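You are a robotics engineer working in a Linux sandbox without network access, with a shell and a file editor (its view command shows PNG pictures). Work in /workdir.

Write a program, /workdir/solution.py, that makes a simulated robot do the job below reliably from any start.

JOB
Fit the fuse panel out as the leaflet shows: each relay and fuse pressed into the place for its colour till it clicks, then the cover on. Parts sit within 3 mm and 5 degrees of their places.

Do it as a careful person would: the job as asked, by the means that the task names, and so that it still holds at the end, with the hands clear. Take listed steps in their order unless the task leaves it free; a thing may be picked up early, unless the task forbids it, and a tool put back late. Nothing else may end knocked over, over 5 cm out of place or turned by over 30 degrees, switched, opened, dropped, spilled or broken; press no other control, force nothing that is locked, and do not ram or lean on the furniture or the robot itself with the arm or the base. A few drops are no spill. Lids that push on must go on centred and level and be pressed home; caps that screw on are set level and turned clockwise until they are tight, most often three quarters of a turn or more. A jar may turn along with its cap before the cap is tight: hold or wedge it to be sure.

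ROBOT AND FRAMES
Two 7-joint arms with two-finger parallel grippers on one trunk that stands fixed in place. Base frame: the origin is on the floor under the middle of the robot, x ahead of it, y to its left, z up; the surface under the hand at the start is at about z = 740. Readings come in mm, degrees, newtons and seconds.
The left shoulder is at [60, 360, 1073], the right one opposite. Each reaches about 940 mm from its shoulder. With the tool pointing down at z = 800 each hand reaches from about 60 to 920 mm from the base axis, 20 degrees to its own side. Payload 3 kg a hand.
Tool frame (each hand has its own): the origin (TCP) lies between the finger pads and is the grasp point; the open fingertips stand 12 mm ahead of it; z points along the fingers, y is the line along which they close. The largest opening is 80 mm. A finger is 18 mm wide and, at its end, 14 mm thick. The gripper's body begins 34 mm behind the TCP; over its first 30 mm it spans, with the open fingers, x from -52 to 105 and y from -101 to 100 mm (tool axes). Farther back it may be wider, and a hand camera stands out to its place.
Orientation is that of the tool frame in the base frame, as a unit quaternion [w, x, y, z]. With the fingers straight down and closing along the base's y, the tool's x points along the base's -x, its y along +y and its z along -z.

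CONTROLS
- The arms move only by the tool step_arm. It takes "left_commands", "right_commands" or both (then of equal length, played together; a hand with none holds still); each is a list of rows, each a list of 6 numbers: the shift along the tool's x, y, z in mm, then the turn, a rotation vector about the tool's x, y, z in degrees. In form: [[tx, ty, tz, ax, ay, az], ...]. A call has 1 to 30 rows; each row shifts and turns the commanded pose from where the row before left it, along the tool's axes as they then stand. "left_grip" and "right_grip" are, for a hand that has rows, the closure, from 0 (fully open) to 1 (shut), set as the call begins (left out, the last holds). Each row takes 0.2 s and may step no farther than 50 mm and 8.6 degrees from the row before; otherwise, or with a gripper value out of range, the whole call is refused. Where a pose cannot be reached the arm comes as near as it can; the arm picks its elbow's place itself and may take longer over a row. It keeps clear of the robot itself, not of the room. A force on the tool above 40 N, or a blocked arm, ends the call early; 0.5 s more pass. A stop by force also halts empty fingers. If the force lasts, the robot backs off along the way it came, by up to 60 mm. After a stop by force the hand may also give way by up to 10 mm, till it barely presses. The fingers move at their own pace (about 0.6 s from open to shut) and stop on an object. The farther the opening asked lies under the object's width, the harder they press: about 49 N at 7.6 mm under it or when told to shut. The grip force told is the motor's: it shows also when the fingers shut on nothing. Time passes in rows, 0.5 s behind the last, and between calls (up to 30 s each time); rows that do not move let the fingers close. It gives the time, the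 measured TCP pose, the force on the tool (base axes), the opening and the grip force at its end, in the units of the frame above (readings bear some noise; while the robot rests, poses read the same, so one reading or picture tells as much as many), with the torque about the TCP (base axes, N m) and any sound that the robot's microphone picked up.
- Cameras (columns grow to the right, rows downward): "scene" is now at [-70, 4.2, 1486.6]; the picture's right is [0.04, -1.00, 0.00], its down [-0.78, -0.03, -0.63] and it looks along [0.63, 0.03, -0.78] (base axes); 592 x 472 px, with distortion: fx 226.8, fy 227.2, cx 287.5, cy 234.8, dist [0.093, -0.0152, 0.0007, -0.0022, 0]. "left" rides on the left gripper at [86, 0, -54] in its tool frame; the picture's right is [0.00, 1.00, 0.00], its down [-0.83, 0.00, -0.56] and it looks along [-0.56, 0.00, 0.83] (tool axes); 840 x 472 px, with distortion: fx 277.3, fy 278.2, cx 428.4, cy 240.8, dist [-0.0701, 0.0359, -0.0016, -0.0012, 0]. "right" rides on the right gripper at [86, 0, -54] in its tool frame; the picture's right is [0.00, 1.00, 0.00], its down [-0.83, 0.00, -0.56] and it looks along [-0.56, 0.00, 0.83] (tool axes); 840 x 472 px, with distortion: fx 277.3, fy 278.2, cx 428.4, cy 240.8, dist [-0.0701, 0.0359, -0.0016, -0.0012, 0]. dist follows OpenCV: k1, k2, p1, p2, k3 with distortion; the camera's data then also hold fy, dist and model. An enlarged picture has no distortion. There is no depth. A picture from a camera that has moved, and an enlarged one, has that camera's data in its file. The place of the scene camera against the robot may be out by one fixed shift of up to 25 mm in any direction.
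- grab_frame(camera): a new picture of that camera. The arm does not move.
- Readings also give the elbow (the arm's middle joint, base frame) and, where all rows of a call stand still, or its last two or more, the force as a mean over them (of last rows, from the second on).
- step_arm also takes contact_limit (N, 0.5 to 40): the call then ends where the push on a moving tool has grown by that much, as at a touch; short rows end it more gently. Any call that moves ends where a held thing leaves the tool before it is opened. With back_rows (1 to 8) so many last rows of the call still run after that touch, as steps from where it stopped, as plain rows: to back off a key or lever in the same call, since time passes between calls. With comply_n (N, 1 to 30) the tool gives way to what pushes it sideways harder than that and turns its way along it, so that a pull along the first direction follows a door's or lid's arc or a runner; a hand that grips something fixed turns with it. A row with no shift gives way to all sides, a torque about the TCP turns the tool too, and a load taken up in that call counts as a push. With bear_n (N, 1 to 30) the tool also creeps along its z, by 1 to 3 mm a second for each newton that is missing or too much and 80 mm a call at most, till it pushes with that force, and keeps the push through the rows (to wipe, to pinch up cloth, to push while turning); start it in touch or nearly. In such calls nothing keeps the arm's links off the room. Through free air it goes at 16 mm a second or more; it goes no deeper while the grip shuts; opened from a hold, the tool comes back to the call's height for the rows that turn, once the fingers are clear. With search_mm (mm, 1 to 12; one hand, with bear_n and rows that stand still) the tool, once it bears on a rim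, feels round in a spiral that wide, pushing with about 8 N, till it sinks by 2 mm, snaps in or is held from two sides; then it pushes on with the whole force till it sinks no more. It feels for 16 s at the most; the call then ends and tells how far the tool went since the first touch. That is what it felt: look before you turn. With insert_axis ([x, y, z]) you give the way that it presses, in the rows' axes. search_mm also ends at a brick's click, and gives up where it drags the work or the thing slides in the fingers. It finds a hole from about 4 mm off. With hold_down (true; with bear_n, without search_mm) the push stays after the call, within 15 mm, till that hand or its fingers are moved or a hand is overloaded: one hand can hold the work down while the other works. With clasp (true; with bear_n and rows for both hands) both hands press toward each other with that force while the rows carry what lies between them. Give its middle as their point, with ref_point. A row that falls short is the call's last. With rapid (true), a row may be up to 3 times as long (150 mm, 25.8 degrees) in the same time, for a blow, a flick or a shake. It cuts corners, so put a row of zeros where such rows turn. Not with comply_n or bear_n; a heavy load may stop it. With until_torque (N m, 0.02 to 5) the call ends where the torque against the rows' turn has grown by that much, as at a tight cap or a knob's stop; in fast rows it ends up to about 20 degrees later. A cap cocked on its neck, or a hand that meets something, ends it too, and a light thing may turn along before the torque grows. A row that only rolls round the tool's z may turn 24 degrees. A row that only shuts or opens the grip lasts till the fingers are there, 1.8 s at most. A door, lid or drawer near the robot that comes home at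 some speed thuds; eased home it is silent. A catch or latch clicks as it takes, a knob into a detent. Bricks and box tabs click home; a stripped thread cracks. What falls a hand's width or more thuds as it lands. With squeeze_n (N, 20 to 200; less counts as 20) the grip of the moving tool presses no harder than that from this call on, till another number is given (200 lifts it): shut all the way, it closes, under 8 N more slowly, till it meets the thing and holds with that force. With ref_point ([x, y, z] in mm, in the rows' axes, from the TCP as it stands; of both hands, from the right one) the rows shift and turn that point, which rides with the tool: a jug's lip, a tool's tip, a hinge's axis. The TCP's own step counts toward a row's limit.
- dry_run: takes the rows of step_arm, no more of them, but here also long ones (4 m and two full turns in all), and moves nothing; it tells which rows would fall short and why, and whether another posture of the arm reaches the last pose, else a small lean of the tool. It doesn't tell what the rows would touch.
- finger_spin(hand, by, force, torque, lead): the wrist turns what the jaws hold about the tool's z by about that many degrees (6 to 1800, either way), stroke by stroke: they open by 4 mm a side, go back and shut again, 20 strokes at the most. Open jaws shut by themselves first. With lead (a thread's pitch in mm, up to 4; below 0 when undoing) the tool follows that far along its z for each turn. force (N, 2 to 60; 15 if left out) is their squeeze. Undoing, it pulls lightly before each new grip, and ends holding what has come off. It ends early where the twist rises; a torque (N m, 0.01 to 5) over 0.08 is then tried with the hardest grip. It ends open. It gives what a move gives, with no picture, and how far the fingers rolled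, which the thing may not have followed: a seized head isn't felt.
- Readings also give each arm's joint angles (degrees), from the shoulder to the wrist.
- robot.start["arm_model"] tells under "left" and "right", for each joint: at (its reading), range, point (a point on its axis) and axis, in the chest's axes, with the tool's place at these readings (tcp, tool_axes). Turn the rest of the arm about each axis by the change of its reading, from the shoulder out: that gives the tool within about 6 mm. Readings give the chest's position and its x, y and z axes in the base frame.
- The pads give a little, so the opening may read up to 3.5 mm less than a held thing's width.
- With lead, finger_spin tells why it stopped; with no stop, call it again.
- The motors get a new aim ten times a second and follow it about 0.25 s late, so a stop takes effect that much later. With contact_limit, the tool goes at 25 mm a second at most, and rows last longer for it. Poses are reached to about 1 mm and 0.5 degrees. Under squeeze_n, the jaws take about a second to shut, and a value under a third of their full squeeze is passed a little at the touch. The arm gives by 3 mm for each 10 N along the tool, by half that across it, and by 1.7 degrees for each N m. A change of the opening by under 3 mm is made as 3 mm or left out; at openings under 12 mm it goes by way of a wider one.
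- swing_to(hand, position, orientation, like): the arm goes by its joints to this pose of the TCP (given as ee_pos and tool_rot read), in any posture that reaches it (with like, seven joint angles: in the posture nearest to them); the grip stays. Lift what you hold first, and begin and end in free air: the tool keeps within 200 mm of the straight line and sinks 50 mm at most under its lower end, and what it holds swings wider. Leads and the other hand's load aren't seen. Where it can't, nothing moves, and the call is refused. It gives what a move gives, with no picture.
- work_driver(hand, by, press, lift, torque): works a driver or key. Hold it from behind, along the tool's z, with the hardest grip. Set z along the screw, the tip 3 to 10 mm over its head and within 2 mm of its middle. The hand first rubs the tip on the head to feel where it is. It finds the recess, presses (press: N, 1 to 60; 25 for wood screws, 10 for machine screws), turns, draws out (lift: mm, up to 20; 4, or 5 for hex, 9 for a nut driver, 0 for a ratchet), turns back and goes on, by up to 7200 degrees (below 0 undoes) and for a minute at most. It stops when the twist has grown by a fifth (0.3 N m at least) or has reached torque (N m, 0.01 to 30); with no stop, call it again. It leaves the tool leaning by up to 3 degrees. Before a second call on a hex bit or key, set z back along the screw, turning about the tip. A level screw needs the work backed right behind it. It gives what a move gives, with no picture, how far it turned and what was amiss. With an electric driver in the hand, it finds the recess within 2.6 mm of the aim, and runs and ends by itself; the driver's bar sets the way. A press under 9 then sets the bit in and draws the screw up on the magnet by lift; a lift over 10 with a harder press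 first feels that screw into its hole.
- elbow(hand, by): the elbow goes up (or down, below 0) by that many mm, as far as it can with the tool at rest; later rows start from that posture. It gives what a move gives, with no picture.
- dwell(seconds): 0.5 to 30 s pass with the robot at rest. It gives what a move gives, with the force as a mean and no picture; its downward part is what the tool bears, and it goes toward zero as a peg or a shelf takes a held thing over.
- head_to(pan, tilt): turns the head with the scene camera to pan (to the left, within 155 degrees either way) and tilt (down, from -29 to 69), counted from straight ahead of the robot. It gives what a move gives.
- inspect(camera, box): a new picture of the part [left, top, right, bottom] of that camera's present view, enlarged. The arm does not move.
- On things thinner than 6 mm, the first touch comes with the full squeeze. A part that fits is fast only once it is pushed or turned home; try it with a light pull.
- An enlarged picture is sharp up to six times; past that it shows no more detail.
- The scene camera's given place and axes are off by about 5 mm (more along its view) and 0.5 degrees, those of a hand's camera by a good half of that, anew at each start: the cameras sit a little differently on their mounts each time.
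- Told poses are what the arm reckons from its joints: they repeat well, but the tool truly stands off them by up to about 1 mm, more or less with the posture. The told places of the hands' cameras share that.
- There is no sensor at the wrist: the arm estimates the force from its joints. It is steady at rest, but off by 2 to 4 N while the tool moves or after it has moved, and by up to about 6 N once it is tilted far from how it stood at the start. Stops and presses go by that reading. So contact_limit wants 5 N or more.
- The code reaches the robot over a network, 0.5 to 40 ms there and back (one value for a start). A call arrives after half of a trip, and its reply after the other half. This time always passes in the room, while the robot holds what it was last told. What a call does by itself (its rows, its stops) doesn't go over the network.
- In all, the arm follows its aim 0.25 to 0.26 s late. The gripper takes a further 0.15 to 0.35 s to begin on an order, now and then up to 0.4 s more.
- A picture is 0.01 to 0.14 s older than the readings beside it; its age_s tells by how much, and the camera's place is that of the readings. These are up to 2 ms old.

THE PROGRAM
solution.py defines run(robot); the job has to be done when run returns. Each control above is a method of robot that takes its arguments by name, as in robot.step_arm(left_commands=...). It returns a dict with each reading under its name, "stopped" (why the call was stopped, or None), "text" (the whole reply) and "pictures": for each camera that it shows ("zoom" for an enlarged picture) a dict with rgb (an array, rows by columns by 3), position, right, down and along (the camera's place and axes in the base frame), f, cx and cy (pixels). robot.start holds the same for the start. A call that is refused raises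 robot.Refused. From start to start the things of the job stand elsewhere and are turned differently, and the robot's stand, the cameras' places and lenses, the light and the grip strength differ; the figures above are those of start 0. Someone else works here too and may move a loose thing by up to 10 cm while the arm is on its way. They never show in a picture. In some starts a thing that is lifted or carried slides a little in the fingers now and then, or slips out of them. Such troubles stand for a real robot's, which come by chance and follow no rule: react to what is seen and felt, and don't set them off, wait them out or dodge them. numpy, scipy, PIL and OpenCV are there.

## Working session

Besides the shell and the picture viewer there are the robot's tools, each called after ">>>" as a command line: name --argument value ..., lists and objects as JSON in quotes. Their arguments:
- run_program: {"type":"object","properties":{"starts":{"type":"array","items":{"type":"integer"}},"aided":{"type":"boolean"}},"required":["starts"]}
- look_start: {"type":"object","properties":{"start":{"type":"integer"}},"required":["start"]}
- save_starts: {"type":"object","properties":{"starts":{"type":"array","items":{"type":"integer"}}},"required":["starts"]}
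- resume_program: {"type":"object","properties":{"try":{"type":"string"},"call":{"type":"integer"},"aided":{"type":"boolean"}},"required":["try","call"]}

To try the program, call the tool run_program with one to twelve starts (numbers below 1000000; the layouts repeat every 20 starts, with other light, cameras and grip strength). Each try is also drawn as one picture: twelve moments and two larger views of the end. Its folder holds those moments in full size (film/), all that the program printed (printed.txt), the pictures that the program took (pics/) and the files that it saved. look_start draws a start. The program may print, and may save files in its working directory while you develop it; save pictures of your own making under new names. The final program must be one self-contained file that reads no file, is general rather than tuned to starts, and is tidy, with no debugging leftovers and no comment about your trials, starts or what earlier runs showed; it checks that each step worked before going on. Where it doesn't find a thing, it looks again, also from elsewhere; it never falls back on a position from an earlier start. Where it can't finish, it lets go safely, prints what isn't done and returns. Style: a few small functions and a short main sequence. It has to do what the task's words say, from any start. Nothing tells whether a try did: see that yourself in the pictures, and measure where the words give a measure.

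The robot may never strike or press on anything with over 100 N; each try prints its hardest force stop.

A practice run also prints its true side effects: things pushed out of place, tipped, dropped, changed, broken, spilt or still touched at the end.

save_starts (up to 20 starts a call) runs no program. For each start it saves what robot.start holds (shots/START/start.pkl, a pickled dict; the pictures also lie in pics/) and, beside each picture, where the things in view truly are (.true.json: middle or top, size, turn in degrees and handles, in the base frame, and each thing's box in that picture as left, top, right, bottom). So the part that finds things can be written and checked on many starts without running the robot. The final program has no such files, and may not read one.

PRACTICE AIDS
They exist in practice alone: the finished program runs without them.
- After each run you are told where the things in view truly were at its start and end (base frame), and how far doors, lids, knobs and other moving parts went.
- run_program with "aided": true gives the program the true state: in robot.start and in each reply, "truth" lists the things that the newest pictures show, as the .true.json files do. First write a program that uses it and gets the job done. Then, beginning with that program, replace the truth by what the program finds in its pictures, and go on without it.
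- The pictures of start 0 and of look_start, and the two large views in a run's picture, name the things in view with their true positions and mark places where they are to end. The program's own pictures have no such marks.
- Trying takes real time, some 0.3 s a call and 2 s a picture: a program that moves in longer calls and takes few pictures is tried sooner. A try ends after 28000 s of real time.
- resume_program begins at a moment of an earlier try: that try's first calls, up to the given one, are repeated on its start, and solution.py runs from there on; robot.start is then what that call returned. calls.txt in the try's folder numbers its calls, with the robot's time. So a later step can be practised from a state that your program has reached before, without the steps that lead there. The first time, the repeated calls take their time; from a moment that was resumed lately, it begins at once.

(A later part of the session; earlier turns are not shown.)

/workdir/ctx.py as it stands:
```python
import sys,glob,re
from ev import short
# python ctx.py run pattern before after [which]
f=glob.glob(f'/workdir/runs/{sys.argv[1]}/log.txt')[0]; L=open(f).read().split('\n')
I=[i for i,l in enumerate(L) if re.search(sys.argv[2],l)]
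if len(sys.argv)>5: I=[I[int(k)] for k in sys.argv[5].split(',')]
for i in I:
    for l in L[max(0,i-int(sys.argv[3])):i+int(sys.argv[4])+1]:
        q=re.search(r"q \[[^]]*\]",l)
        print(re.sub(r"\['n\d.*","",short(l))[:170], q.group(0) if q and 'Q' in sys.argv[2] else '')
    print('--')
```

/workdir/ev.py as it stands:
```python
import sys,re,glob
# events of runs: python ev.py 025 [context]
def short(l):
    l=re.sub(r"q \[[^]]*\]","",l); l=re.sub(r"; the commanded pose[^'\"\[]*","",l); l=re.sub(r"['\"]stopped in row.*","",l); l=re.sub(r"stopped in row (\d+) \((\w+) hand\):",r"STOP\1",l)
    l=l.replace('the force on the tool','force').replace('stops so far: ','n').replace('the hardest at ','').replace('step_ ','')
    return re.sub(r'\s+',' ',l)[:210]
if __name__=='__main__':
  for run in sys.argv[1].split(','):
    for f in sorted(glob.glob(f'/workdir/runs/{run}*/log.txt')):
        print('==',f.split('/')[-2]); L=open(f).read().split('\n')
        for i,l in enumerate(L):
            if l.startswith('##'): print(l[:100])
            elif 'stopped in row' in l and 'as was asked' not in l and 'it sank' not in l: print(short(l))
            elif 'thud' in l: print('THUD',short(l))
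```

```bash
cd /workdir; for r in 034_start29 034_start30 033_start38 032_start31 032_start42; do echo "== $r"; python ctx.py $r "^[0-9]+ t.*held thing left" 5 0 | sed -E 's/ F \[[^]]*\]//' | cut -c1-135; done
```

```text
== 034_start29
 > best_of 0.80/132 [510.03 -89.29 751.63] 0.0s 
 > choose_grasp pass right cost 0.0 w 28.2 op 40.2 [506.17 -82.83 760.11] lean 0 0.1s 
57 t94 right=3 right_grip=0.5 -> [505.8, -82.1, 781.7] gap 40.5  
58 t96 right=5 contact_limit=12 -> [506.1, -82.2, 759.8] gap 40.5  
59 t97 right=1 right_grip=1.0 -> [506.1, -82.1, 759.8] gap 27.0  
60 t98 right=3 -> [505.8, -82.6, 789.4] gap 0.0 STOP3 the held thing left the tool[ 
--
 > choose_grasp move left cost 15.6 w 29.2 op 41.2 [542.3 212.04 759.04] lean 11 0.2s 
470 t730 left=3 left_grip=0.48 -> [538.1, 210.6, 780.8] gap 42.8  
471 t732 left=5 contact_limit=12 -> [542.2, 212.4, 758.7] gap 42.8  
472 t733 left=1 left_grip=1.0 -> [542.1, 212.4, 758.6] gap 27.9  
473 t734 left=3 -> [542.3, 212.4, 788.6] gap 27.9  
474 t738 left=13 -> [510.6, 60.1, 787.1] gap 0.0 STOP13 the held thing left the tool[ 
--
== 034_start30
 > best_of 0.81/122 [715.81 -10.97 750.75] 0.0s 
 > choose_grasp move right cost 14.4 w 28.2 op 40.2 [715.79 -10.95 759.9 ] lean 22 0.1s 
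173 t270 right=3 right_grip=0.5 -> [708.9, -16.2, 780.5] gap 39.1  
174 t271 right=5 contact_limit=12 -> [715.8, -10.8, 760.1] gap 39.1  
175 t272 right=1 right_grip=1.0 -> [715.7, -10.7, 760.2] gap 27.4  
176 t274 right=3 -> [715.1, -10.9, 790.3] gap 0.0 STOP3 the held thing left the tool[ 
--
 > choose_grasp pass right cost 0.0 w 28.2 op 40.2 [698.79 -17.4 759.25] lean 0 0.1s 
200 t313 right=3 right_grip=0.5 -> [700.1, -17.4, 781.5] gap 40.1  
201 t315 right=5 contact_limit=12 -> [699.9, -17.2, 760.3] gap 40.1  
202 t316 right=1 right_grip=1.0 -> [699.9, -17.2, 760.4] gap 27.2  
203 t317 right=3 -> [699.8, -17.7, 789.9] gap 27.2  
204 t322 right=25 -> [471.2, -12.1, 840.9] gap 0.0 STOP25 the held thing left the tool['heard: thud',  
--
 > choose_grasp move left cost 20.2 w 33.9 op 45.9 [703.82 165.98 756.14] lean 11 0.2s 
641 t1058 left=3 left_grip=0.43 -> [700.5, 163.8, 777.7] gap 45.8  
642 t1059 left=5 contact_limit=12 -> [703.9, 166.4, 755.9] gap 45.8  
643 t1060 left=1 left_grip=1.0 -> [703.9, 166.2, 755.9] gap 32.7  
644 t1061 left=3 -> [703.5, 166.8, 785.8] gap 32.7  
645 t1066 left=21 -> [455.0, 59.8, 803.8] gap 0.0 STOP20 the held thing left the tool[ 
--
== 033_start38
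 > choose_grasp pass left cost 5.3 w 28.2 op 40.2 [ 597.81 -170.16 759.36] lean 0 0.1s 
196 t269 left=3 left_grip=0.5 -> [597.4, -170.5, 781.9] gap 39.2  
197 t270 left=5 contact_limit=12 -> [597.8, -170.0, 759.5] gap 39.2  
198 t271 left=1 left_grip=1.0 -> [597.8, -169.9, 759.5] gap 27.2  
199 t273 left=3 -> [597.4, -169.7, 789.3] gap 27.2  
200 t275 left=30 -> [590.4, -105.9, 853.5] gap 0.0 STOP13 the held thing left the tool['heard: thud',  
--
== 032_start31
 > choose_grasp pass left cost 1.8 w 29.2 op 41.2 [335.82 140.95 754.97] lean 0 0.1s 
497 t689 left=3 left_grip=0.48 -> [336.0, 141.3, 777.2] gap 41.0  
498 t691 left=5 contact_limit=12 -> [335.4, 141.4, 755.2] gap 41.0  
499 t692 left=1 left_grip=1.0 -> [335.4, 141.4, 755.3] gap 27.8  
500 t693 left=3 -> [335.8, 141.0, 785.1] gap 27.8  
501 t698 left=29 -> [458.6, 24.9, 862.2] gap 0.0 STOP26 the held thing left the tool['heard: thud',  
--
== 032_start42
 > choose_grasp move left cost 19.8 w 29.2 op 41.2 [807.41 30.71 757.67] lean 22 0.2s 
435 t644 left=3 left_grip=0.48 -> [800.2, 34.3, 778.4] gap 40.2  
436 t645 left=5 contact_limit=12 -> [807.1, 30.6, 758.3] gap 40.2  
437 t646 left=1 left_grip=1.0 -> [807.1, 30.6, 758.4] gap 28.1  
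438 t647 left=3 -> [807.2, 30.6, 787.6] gap 28.1  
439 t651 left=27 -> [592.9, 77.0, 849.2] gap 0.0 STOP16 the held thing left the tool['heard: thud',  
--
```

```bash
cd /workdir && cat build && ./build && wc -l solution.py && grep -n -i -E "_LOG|DEV|open\(|pickle|truth|start [0-9]|trial" solution.py | head -20; python -m py_compile solution.py && echo ok
```

```text
#!/bin/bash
cd /workdir; cat src/*.py > solution.py
[ "$1" = dev -o "$1" = fault ] && cat z_dev.txt >> solution.py
[ "$1" = fault ] && cat z_fault.txt >> solution.py
python -m py_compile solution.py && wc -l solution.py
1428 solution.py
1428 solution.py
ok
```

```bash
cd /workdir && sed -n 1,480p solution.py
```

```text
"""Fits out a fuse panel as its leaflet shows, and puts the cover on.

One hand takes each part off the bench and passes it to the other, which then holds it by its head,
sights it onto its socket and presses it in. Things are located by fitting their edges to pictures
from the hand cameras. Poses are 4 x 4 matrices in the base frame; units are mm, degrees and newtons.
"""
import itertools
from collections import namedtuple
from contextlib import suppress

import cv2
import numpy as np
from numpy.linalg import inv, norm
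from scipy.spatial.transform import Rotation

X, Y, Z = np.eye(3)


# ---------------------------------------------------------------- poses

def shift(*xyz):
    pose = np.eye(4)
    pose[:3, 3] = np.ravel(xyz)
    return pose


def turn(degrees):
    """The pose that turns by a rotation vector."""
    pose = np.eye(4)
    pose[:3, :3] = Rotation.from_rotvec(np.array(degrees, float), degrees=True).as_matrix()
    return pose


def frame(x, z):
    """The pose at the origin that has these x and z axes."""
    pose = np.eye(4)
    pose[:3, :3] = np.transpose([x, np.cross(z, x), z])
    return pose


def place_of(pose):
    return pose[:3, 3]


def rotation_of(pose):
    return Rotation.from_matrix(pose[:3, :3]).as_rotvec(degrees=True)


def apply(pose, points):
    return np.asarray(points, float) @ pose[:3, :3].T + place_of(pose)


def nudge(pose, step):
    """The pose shifted by step[:3] and turned about its own origin by step[3:], in base axes."""
    return shift(place_of(pose) + step[:3]) @ turn(step[3:]) @ shift(-place_of(pose)) @ pose


def distance(a, b):
    return norm(place_of(a) - place_of(b))


def angle(a, b):
    return norm(rotation_of(inv(a) @ b))


def heading(vector):
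    return np.degrees(np.arctan2(vector[1], vector[0]))


def wrapped(degrees):
    return (degrees + 180) % 360 - 180


# ---------------------------------------------------------------- boxes

Body = namedtuple('Body', 'pose boxes')


def box(size, centre=(0, 0, 0)):
    """A box as its lowest and highest corner."""
    return np.array(centre, float) + np.outer([-0.5, 0.5], size)


def corners(block):
    return np.array(list(itertools.product(*np.transpose(block))))


def lowest(body):
    return min(apply(body.pose, corners(block))[:, 2].min() for block in body.boxes)


def box_edges(block):
    return [(a, b) for a, b in itertools.combinations(corners(block), 2) if np.count_nonzero(a != b) == 1]


def ring(size, centre):
    """The four edges of a level rectangle, anticlockwise from above."""
    points = centre + np.array([(-1, -1, 0), (1, -1, 0), (1, 1, 0), (-1, 1, 0)]) * np.r_[size[:2], 0] / 2
    return list(zip(points, np.roll(points, -1, axis=0)))


def hidden(points, eye, bodies):
    """Which points the bodies hide from the eye."""
    result = np.zeros(len(points), bool)
    for pose, boxes in bodies:
        back, boxes = inv(pose), np.array(boxes)
        starts = apply(back, points)[:, None]
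        rays = apply(back, eye) - starts + 1e-9
        low, high = (boxes[:, 0] + 0.15 - starts) / rays, (boxes[:, 1] - 0.15 - starts) / rays
        enter, leave = np.minimum(low, high).max(2), np.maximum(low, high).min(2)
        result |= ((leave > np.maximum(enter, 0)) & (enter < 1)).any(1)
    return result


def clearance(body, others):
    """The least gap between a body and the others, by separating axes; below zero where they overlap."""
    least, own = np.inf, np.array(body.boxes)
    for other in others:
        pose, boxes = inv(body.pose) @ other.pose, np.array(other.boxes)
        sides = pose[:3, :3].T
        axes = np.vstack([np.eye(3), sides, np.cross(np.eye(3)[:, None], sides).reshape(9, 3)])
        lengths = norm(axes, axis=1)
        axes = axes[lengths > 0.01] / lengths[lengths > 0.01, None]
        between = np.abs((apply(pose, boxes.mean(1)) - own.mean(1)[:, None]) @ axes.T)
        extents = np.diff(own, axis=1) @ np.abs(axes.T) + np.diff(boxes, axis=1)[:, 0] @ np.abs(sides @ axes.T)
        least = min(least, (between - extents / 2).max(2).min())
    return least


# ---------------------------------------------------------------- fitting shapes to pictures

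Fit = namedtuple('Fit', 'pose score evidence')


class Shape:
    """The straight edges of a thing, as points to look for in pictures, and the boxes that it fills.

    With lit_side, each edge runs so that its brighter side lies to the left in the picture.
    """

    def __init__(self, edges, boxes, spacing, lit_side=False):
        points, directions = [], []
        for a, b in np.array(edges, float):
            count = int(round(norm((b - a) / spacing)))
            points += [a + (b - a) * (i + 1) / (count + 1) for i in range(count)]
            directions += [(b - a) / norm(b - a)] * count
        self.points, self.directions = np.array(points), np.array(directions)
        self.boxes, self.lit_side = np.array(boxes), lit_side


class View:
    """An enlarged picture with its camera's pose, and the bodies known to stand in front of it."""

    def __init__(self, picture, camera, screens=()):
        self.rgb = cv2.GaussianBlur(picture['rgb'].astype(np.float32), (0, 0), 0.9)
        self.eye, self.axes = place_of(camera), camera[:3, :3].T
        self.f, self.centre = picture['f'], np.array([picture['cx'], picture['cy']])
        self.size = np.array(self.rgb.shape[1::-1])
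        self.screens = list(screens)
        pixels = self.rgb[::4, ::4].reshape(-1, 3)
        self.grey = np.median(pixels[pixels.mean(1) > 0.6 * np.percentile(pixels.mean(1), 75)], axis=0)

    def project(self, points):
        local = (points - self.eye) @ self.axes.T
        return local[..., :2] / np.maximum(local[..., 2:], 1) * self.f + self.centre

    def at_height(self, pixels, z):
        rays = (np.asarray(pixels, float) - self.centre) / self.f @ self.axes[:2] + self.axes[2]
        return self.eye + rays * (z - self.eye[2]) / np.minimum(rays[..., 2:], -1e-3)

    def scale(self, point):
        """Pixels per mm at a point."""
        return self.f / max((point - self.eye) @ self.axes[2], 1)

    def shows(self, points, margin=3):
        pixels = self.project(points)
        inside = np.all((pixels > margin) & (pixels < self.size - margin), axis=1)
        return inside & ~hidden(points, self.eye, self.screens)

    def sample(self, pixels):
        return cv2.remap(self.rgb, pixels.astype(np.float32), None, cv2.INTER_LINEAR, borderMode=cv2.BORDER_REPLICATE)


def find_edges(view, shape, pose, reach):
    """Looks across each visible edge of the shape, up to reach mm away, for the edge in the picture.

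    Returns the shape's points, their normals in the picture, the pixel offsets and the edges' contrasts.
    """
    points = apply(pose, shape.points)
    seen = view.shows(points) & ~hidden(points, view.eye, [Body(pose, shape.boxes)])
    if not seen.any():
        return np.zeros((0, 3)), np.zeros((0, 2)), np.zeros(0), np.zeros(0)
    points = points[seen]
    pixels = view.project(points)
    along = view.project(points + shape.directions[seen] @ pose[:3, :3].T) - pixels
    along /= norm(along, axis=1, keepdims=True) + 1e-9
    normals = along[:, ::-1] * [1, -1]
    half = int(np.clip(reach * view.scale(place_of(pose)), 2, 50))
    steps = np.arange(-half - 2, half + 3)
    lines = pixels[:, None] + steps[:, None] * normals[:, None]
    profile = sum(view.sample(lines + side * along[:, None]) for side in (-1.5, 0, 1.5)) / 3
    change = profile[:, 2:] - profile[:, :-2]
    contrast = np.maximum(change.mean(2), 0) if shape.lit_side else np.sqrt((change ** 2).mean(2))
    inner = contrast[:, 1:-1]
    peaks = inner * (inner >= contrast[:, :-2]) * (inner >= contrast[:, 2:])
    best = np.argmax(np.sqrt(peaks) * np.exp(-(steps[2:-2] / half) ** 2 / 1.5), axis=1)
    before, peak, after = (contrast[np.arange(len(best)), best + i] for i in range(3))
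    offsets = best - half + np.clip((before - after) / (2 * (before - 2 * peak + after) - 1e-6), -0.5, 0.5)
    return points, normals, offsets, peaks[np.arange(len(best)), best]


def fit_step(views, shape, pose, guess, freedom, reach):
    """Moves the pose toward the edges within reach; returns it with how well each edge point agrees."""
    slopes, misses, weights = [], [], []
    for view in views:
        points, normals, offsets, contrast = find_edges(view, shape, pose, reach)
        levers = np.radians(points - place_of(pose))
        moves = [axis + 0 * levers for axis in np.eye(3)] + [np.cross(axis, levers) for axis in np.eye(3)]
        slopes.append(((view.project(points + moves) - view.project(points)) * normals).sum(2).T)
        misses.append(offsets)
        weights.append(np.clip(contrast / 8 - 0.4, 0, 1))
    slopes, misses, weights = np.vstack(slopes) * freedom, np.concatenate(misses), np.concatenate(weights)
    if len(misses) < 12:
        return pose, np.zeros(1)
    tolerance = max(0.35 * reach * views[0].scale(place_of(pose)), 0.8)
    drift = np.r_[place_of(pose) - place_of(guess), rotation_of(pose @ inv(guess))] / freedom
    step = np.zeros(6)
    for _ in range(5):
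        trust = weights / (1 + ((misses - slopes @ step) / tolerance) ** 2) ** 2
        weighted = slopes.T * trust / (3 * tolerance ** 2)
        step = np.linalg.solve(weighted @ slopes + np.eye(6), weighted @ misses - drift)
    return nudge(pose, step * freedom), weights * np.exp(-((misses - slopes @ step) / (1.5 * tolerance)) ** 2)


def fit(views, shape, guesses, freedom, reaches):
    """Finds the pose near one of the guesses at which a shape's edges lie on those in the views.

    freedom tells how far a guess may be off along x, y, z (mm) and about them (degrees). The search
    narrows through the reaches, dropping the worst guesses on the way.
    """
    tries, freedom = [(guess, None, guess) for guess in guesses], np.maximum(freedom, 1e-3)
    for count, reach in enumerate(reaches):
        tries = [(*fit_step(views, shape, pose, guess, freedom, reach), guess) for pose, _, guess in tries]
        tries.sort(key=lambda attempt: -attempt[1].mean() * attempt[1].sum())
        if count > 0:
            tries = tries[:max(6, len(tries) * 2 // 3)]
    pose, agreement, _ = tries[0]
    return Fit(pose, agreement.mean(), agreement.mean() * agreement.sum())


def best_of(fits, least_score):
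    """The pose with the most evidence among the fits that are good enough, or None."""
    good = [found for found in fits if found.score > least_score]
    return max(good, key=lambda found: found.evidence).pose if good else None


def around(pose, step, axes=(X, Y)):
    """The pose, and the poses a step away from it along the axes."""
    return [pose] + [shift(side * step * axis) @ pose for axis in axes for side in (-1, 1)]


# ---------------------------------------------------------------- the hands and the things of the job

DOWN = frame(-X, -Z)
CAMERA = shift(86, 0, -54) @ turn(-34.24 * Y) @ frame(Y, Z)
LENS_F, LENS_CENTRE, PICTURE_SIZE = 277.5, np.array([428.4, 240.8]), np.array([840, 472])
FINGER_EDGES = np.array([[(8.36, 9.56, 10.84), (8.56, 9.46, -5.1)], [(8.29, 8.08, -5.76), (-9.16, 8.07, -5.78)],
                         [(7.77, 9.33, 10.54), (4.7, 0.21, 12.76)], [(-9.75, 8.17, -5.1), (-10.43, 0.29, -4.54)]])
FINGER_BOXES = np.array([[(-9.5, 0, -6), (9.5, 15.5, 12.5)], [(-11, 4, -20), (11, 24, -6)],
                         [(-11, 12, -34), (11, 30, -20)]])
PALM_BOXES = np.array([[(-24, -101, -110), (24, 101, -34)], [(-52, -20, -110), (-24, 20, -45)],
                       [(24, -24, -110), (105, 24, -37)], [(-60, -60, -260), (60, 60, -100)]])


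def both_fingers(points, gap):
    """Edges or boxes of one finger, measured from its pad, for both fingers at this opening."""
    points = points + gap / 2 * Y
    return np.concatenate([points, points * [1, -1, 1]])


def fingers(pose, gap):
    return Body(pose, np.sort(both_fingers(FINGER_BOXES, gap), axis=1))


def hand(pose, gap):
    return Body(pose, np.concatenate([fingers(pose, gap).boxes, PALM_BOXES]))


class Kind:
    """A kind of part. Its origin is the middle of its case; x is its width, y its thickness, z along its pins."""

    def __init__(self, name, size, chamfer, pin, pin_places, rim, row, pitch, count):
        self.name, self.size = name, np.array(size)
        self.tip = size[2] / 2 + pin[2]
        case, ends = box(self.size - 2 * chamfer * Z), self.size - 2 * chamfer * (X + Y)
        pins = [box(pin, (x, y, self.tip - pin[2] / 2)) for x, y in pin_places]
        pin_edges = [edge for block in pins for edge in box_edges(block)]
        chamfers = ring(ends, size[2] / 2 * Z) + ring(ends, -size[2] / 2 * Z)
        self.rough = Shape(box_edges(box(self.size - 0.6)) + pin_edges, [box(self.size - 0.6)] + pins, 3.5)
        self.shape = Shape(box_edges(case) + chamfers + pin_edges, [case, box(ends)] + pins, 2)
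        self.end_on = Shape(box_edges(case) + chamfers + pin_edges, self.shape.boxes, np.array([3, size[1] / 15, 3]))
        self.rim = rim
        self.sockets = [np.array([row, ((count - 1) / 2 - i) * pitch, 0]) for i in range(count)]


RELAY = Kind('relay', (28.2, 22, 26.1), 0.95, (2.9, 0.8, 10.3), [(x, y) for x in (-7.5, 7.5) for y in (-4.1, 4.1)],
             rim=(35.25, 29.22), row=28, pitch=50, count=4)
FUSE = Kind('fuse', (29.2, 9, 21.6), 0.7, (7.9, 0.8, 12.3), [(-8.1, 0), (8.1, 0)],
            rim=(36.35, 16.04), row=-22, pitch=29, count=7)

# The panel's origin is its middle, level with the sockets' rims; the relays' row lies toward its x.
PANEL_HEIGHT, SOCKET_DEPTH, LEDGE_DEPTH = 36, 6, 12.5
PANEL = Shape([edge for kind in (RELAY, FUSE) for socket in kind.sockets for edge in ring(kind.rim, socket)],
              [box((115, 219, 22), -25 * Z), box((110, 214, 14), -7 * Z), box((98, 262, 4), -34 * Z)]
              + [box((10, 10, 4), (x, y, -30)) for x in (-40, 40) for y in (-121, 121)], 4, lit_side=True)
BENCH = np.array([(-370, -630), (340, 630)])

# The cover's origin is the middle of its handle, which runs along x.
COVER_HEIGHT, HANDLE, LID = 48, box((55, 13, 17)), box((220.5, 116.5, 39), -28.5 * Z)
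COVER_EDGES = box_edges(HANDLE) + ring(LID[1] - LID[0], -9 * Z)
HANDLE_ENDS = [(a, b) for a, b in box_edges(HANDLE) if a[1] != b[1]]
COVER, HELD_COVER = (Shape(COVER_EDGES + weight * HANDLE_ENDS, [HANDLE, LID], 4) for weight in (0, 5))
STRIP_HEIGHT = 19

# The leaflet's origin is the middle of its lower edge; x runs up the page and y to the left.
LEAFLET_FOOT, LEAFLET_LEAN = 4.4, turn(-60 * Y)
LEAFLET = Shape(ring((297, 420), 148.5 * X), [box((302, 422, 12), (146, 0, -6))], 8, lit_side=True)
DRAWING_MIDDLE, DRAWING_SCALE = np.array([64, -125.6, 0]), 0.521

HUES = {'red': 2, 'orange': 28, 'yellow': 52, 'green': 137, 'teal': 183, 'blue': 222, 'purple': 268}

Part = namedtuple('Part', 'colour kind pose')
Slot = namedtuple('Slot', 'colour kind socket')


def body_of(part):
    return Body(part.pose, part.kind.shape.boxes)


# ---------------------------------------------------------------- finding things in pictures

COLOURS = [*HUES, 'white']
WARM = [COLOURS.index('orange'), COLOURS.index('yellow')]
FLAT, ON_SIDE, ON_HEAD, UPRIGHT = frame(Y, X), frame(Z, X), frame(X, Z), DOWN
PLAN_CORNER, PLAN_SIZE = np.array([0, -900]), (1300, 1800)


def toned(view, rgb=None):
    """The picture's colours, or samples of them, in units of the bench's grey; glare stays white."""
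    return np.minimum((view.rgb if rgb is None else rgb) / view.grey, 255 / view.grey.max())


def lookalikes(colour):
    """The labels that a colour may get: glare makes orange look yellow."""
    return WARM if COLOURS.index(colour) in WARM else [COLOURS.index(colour)]


def colour_labels(rgb, white=1.08):
    """For each pixel its index in COLOURS, or -1."""
    hue, saturation, value = cv2.split(cv2.cvtColor(rgb.astype(np.float32), cv2.COLOR_RGB2HSV))
    nearest = np.argmin([np.abs(wrapped(hue - known)) for known in HUES.values()], axis=0)
    coloured = (saturation > 0.14) & (saturation * value > 0.19)
    return np.where(coloured, nearest, np.where(value > white, COLOURS.index('white'), -1))


def morph(mask, operation, width):
    disc = cv2.getStructuringElement(cv2.MORPH_ELLIPSE, (width, width))
    return cv2.morphologyEx(mask.astype(np.uint8), operation, disc)


def silhouette(view, bodies):
    mask = np.zeros(view.rgb.shape[:2], np.uint8)
    for pose, boxes in bodies:
        for block in boxes:
            pixels = view.project(apply(pose, corners(block)))
            cv2.fillConvexPoly(mask, cv2.convexHull(pixels.round().astype(np.int32)), 1)
    return mask > 0


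def footprints(views, masks, heights, width):
    """Outlines on the bench of the things, at least so wide, that fill the masks between two heights."""
    plan = np.zeros(PLAN_SIZE[::-1], np.uint8)
    for view, mask in zip(views, masks):
        pixels = np.float32([(0, 0), (1, 0), (1, 1), (0, 1)] * view.size)
        warps = [cv2.getPerspectiveTransform(pixels, np.float32(view.at_height(pixels, z)[:, :2] - PLAN_CORNER))
                 for z in heights]
        plan |= np.min([cv2.warpPerspective(mask.astype(np.uint8), warp, PLAN_SIZE) for warp in warps], axis=0)
    cv2.drawContours(plan, cv2.findContours(plan, cv2.RETR_EXTERNAL, cv2.CHAIN_APPROX_SIMPLE)[0], -1, 1, cv2.FILLED)
    found = cv2.findContours(morph(plan, cv2.MORPH_OPEN, width), cv2.RETR_EXTERNAL, cv2.CHAIN_APPROX_SIMPLE)[0]
    return [np.float32(outline[:, 0] + PLAN_CORNER) for outline in found]


def rectangle(outline, z):
    """Pose, length and width of the rectangle round an outline; x runs along its length."""
    middle, sides, yaw = cv2.minAreaRect(outline)
    return shift(*middle, z) @ turn((yaw + 90 * (sides[1] > sides[0])) * Z), max(sides), min(sides)


def find_panel(view, table):
    dark = morph(toned(view).mean(2) < 0.6, cv2.MORPH_CLOSE, 5)
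    fits = []
    for outline in footprints([view], [dark], (table, table + 22), 81):
        pose, length, width = rectangle(outline, table + PANEL_HEIGHT)
        if 190 < length < 260 and 95 < width < 150:
            guesses = [guess for yaw in (-90, 90) for guess in around(pose @ turn(yaw * Z), 5)]
            fits.append(fit([view], PANEL, guesses, [8, 8, 8, 0, 0, 3], [8, 6, 4, 3, 2, 2]))
    return best_of(fits, 0.55)


def find_leaflet(views, table):
    fits = []
    for outline in footprints(views, [toned(view).mean(2) > 1.15 for view in views], [table + LEAFLET_FOOT], 41):
        left, right = (np.r_[outline[np.argmin(outline @ (1, -0.6 * side))], table + LEAFLET_FOOT] for side in (1, -1))
        if 300 < norm(left - right) < 520:
            along = (left - right) / norm(left - right)
            middles = [(left + right) / 2, left - 200 * along, right + 200 * along]
            guesses = [guess for middle in middles
                       for guess in around(shift(middle) @ turn((heading(along) - 90) * Z) @ LEAFLET_LEAN, 10)]
            fits.append(fit(views, LEAFLET, guesses, [15, 15, 1, 0, 0, 5], [16, 12, 8, 5, 3, 3]))
    return best_of(fits, 0.4)


def read_leaflet(view, leaflet):
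    """The slots in working order, with the colours that the drawing from above gives them; None if unclear."""
    places = [(kind, socket) for kind in (RELAY, FUSE) for socket in kind.sockets]
    marks = DRAWING_MIDDLE + DRAWING_SCALE * np.array([socket for _, socket in places])
    patch = np.array([(x, y, 0) for x in (-4, -2, 0, 2, 4) for y in (-1, 0, 1)])
    paper = np.median(view.sample(view.project(apply(leaflet, DRAWING_MIDDLE - 40 * X + 5 * patch[None]))), axis=1)
    slips = [(x, y, 0) for x in range(-6, 7, 2) for y in range(-5, 6)]
    samples = [view.sample(view.project(apply(leaflet, marks[:, None] + patch + slip))) / paper for slip in slips]
    clearest = max(samples, key=lambda rgb: np.ptp(rgb, axis=2).mean())
    labels = colour_labels(1.5 * np.median(clearest, axis=1)[None], white=1.0)[0]
    if (labels < 0).any() or not view.shows(apply(leaflet, marks)).all():
        return None
    return [Slot(COLOURS[label], *place) for label, place in zip(labels, places)]


def find_strips(views, table):
    """The wooden strips, as bodies to keep clear of."""
    wood = [np.isin(colour_labels(toned(view)), WARM) for view in views]
    outlines = footprints(views, wood, (table, table + 14), 43)
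    found = [rectangle(outline, table + STRIP_HEIGHT / 2) for outline in outlines]
    return [Body(pose, [box((length - 2, width - 1, STRIP_HEIGHT))]) for pose, length, width in found if width < 75]


def handles(view, z):
    """Where dark patches of about the size of the cover's handle lie, if they are at this height."""
    found, brightness = [], toned(view).mean(2)
    for level in (0.5, 0.38, 0.29, 0.22):
        dark = morph(brightness < level, cv2.MORPH_OPEN, int(8 * view.f / (view.eye[2] - z)))
        for pixels in cv2.findContours(dark, cv2.RETR_LIST, cv2.CHAIN_APPROX_SIMPLE)[0]:
            outline = np.float32(view.at_height(pixels[:, 0], z)[:, :2])
            pose, length, width = rectangle(outline, z)
            sized = 45 < length < 85 and width < 34 and cv2.contourArea(outline) > 0.7 * length * width
            if sized and view.shows(place_of(pose)[None])[0] and all(distance(pose, other) > 4 for other in found):
                found.append(pose)
    return found


def fit_tilted_cover(views, seeing, handle, z):
    """Fits the cover at any tilt, with its handle at about this height on the line along which one view sees it.

    Its evidence is marked down, as so free a fit finds more edges by chance.
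    """
    place = seeing.at_height(seeing.project(place_of(handle)), z)
    tilts = itertools.product((0, -12, 12, -24, 24), (0, -11, 11), [0])
    guesses = [shift(place - place_of(handle)) @ handle @ turn(tilt) for tilt in tilts]
    found = fit(views, COVER, guesses, [6, 6, 6, 7, 6, 6], [9, 7, 5, 4, 3, 2, 1.5, 1.5])
    return found._replace(evidence=0.8 * found.evidence)


def find_cover(views, scene, expected=None):
    """The cover's pose: about as expected, flat on the bench, or else lying on something. None if it is not seen."""
    def possible(found):
        x, y, z = apply(inv(scene.cover_seat), place_of(found.pose))
        in_panel = abs(x) < 110 and abs(y) < 60 and z < -5
        in_bench = lowest(Body(found.pose, [LID])) < scene.table - 4
        return scene.on_bench(place_of(found.pose)) and not in_panel and not in_bench

    seen = [(view, pose) for view in views for pose in handles(view, scene.table + COVER_HEIGHT)]
```

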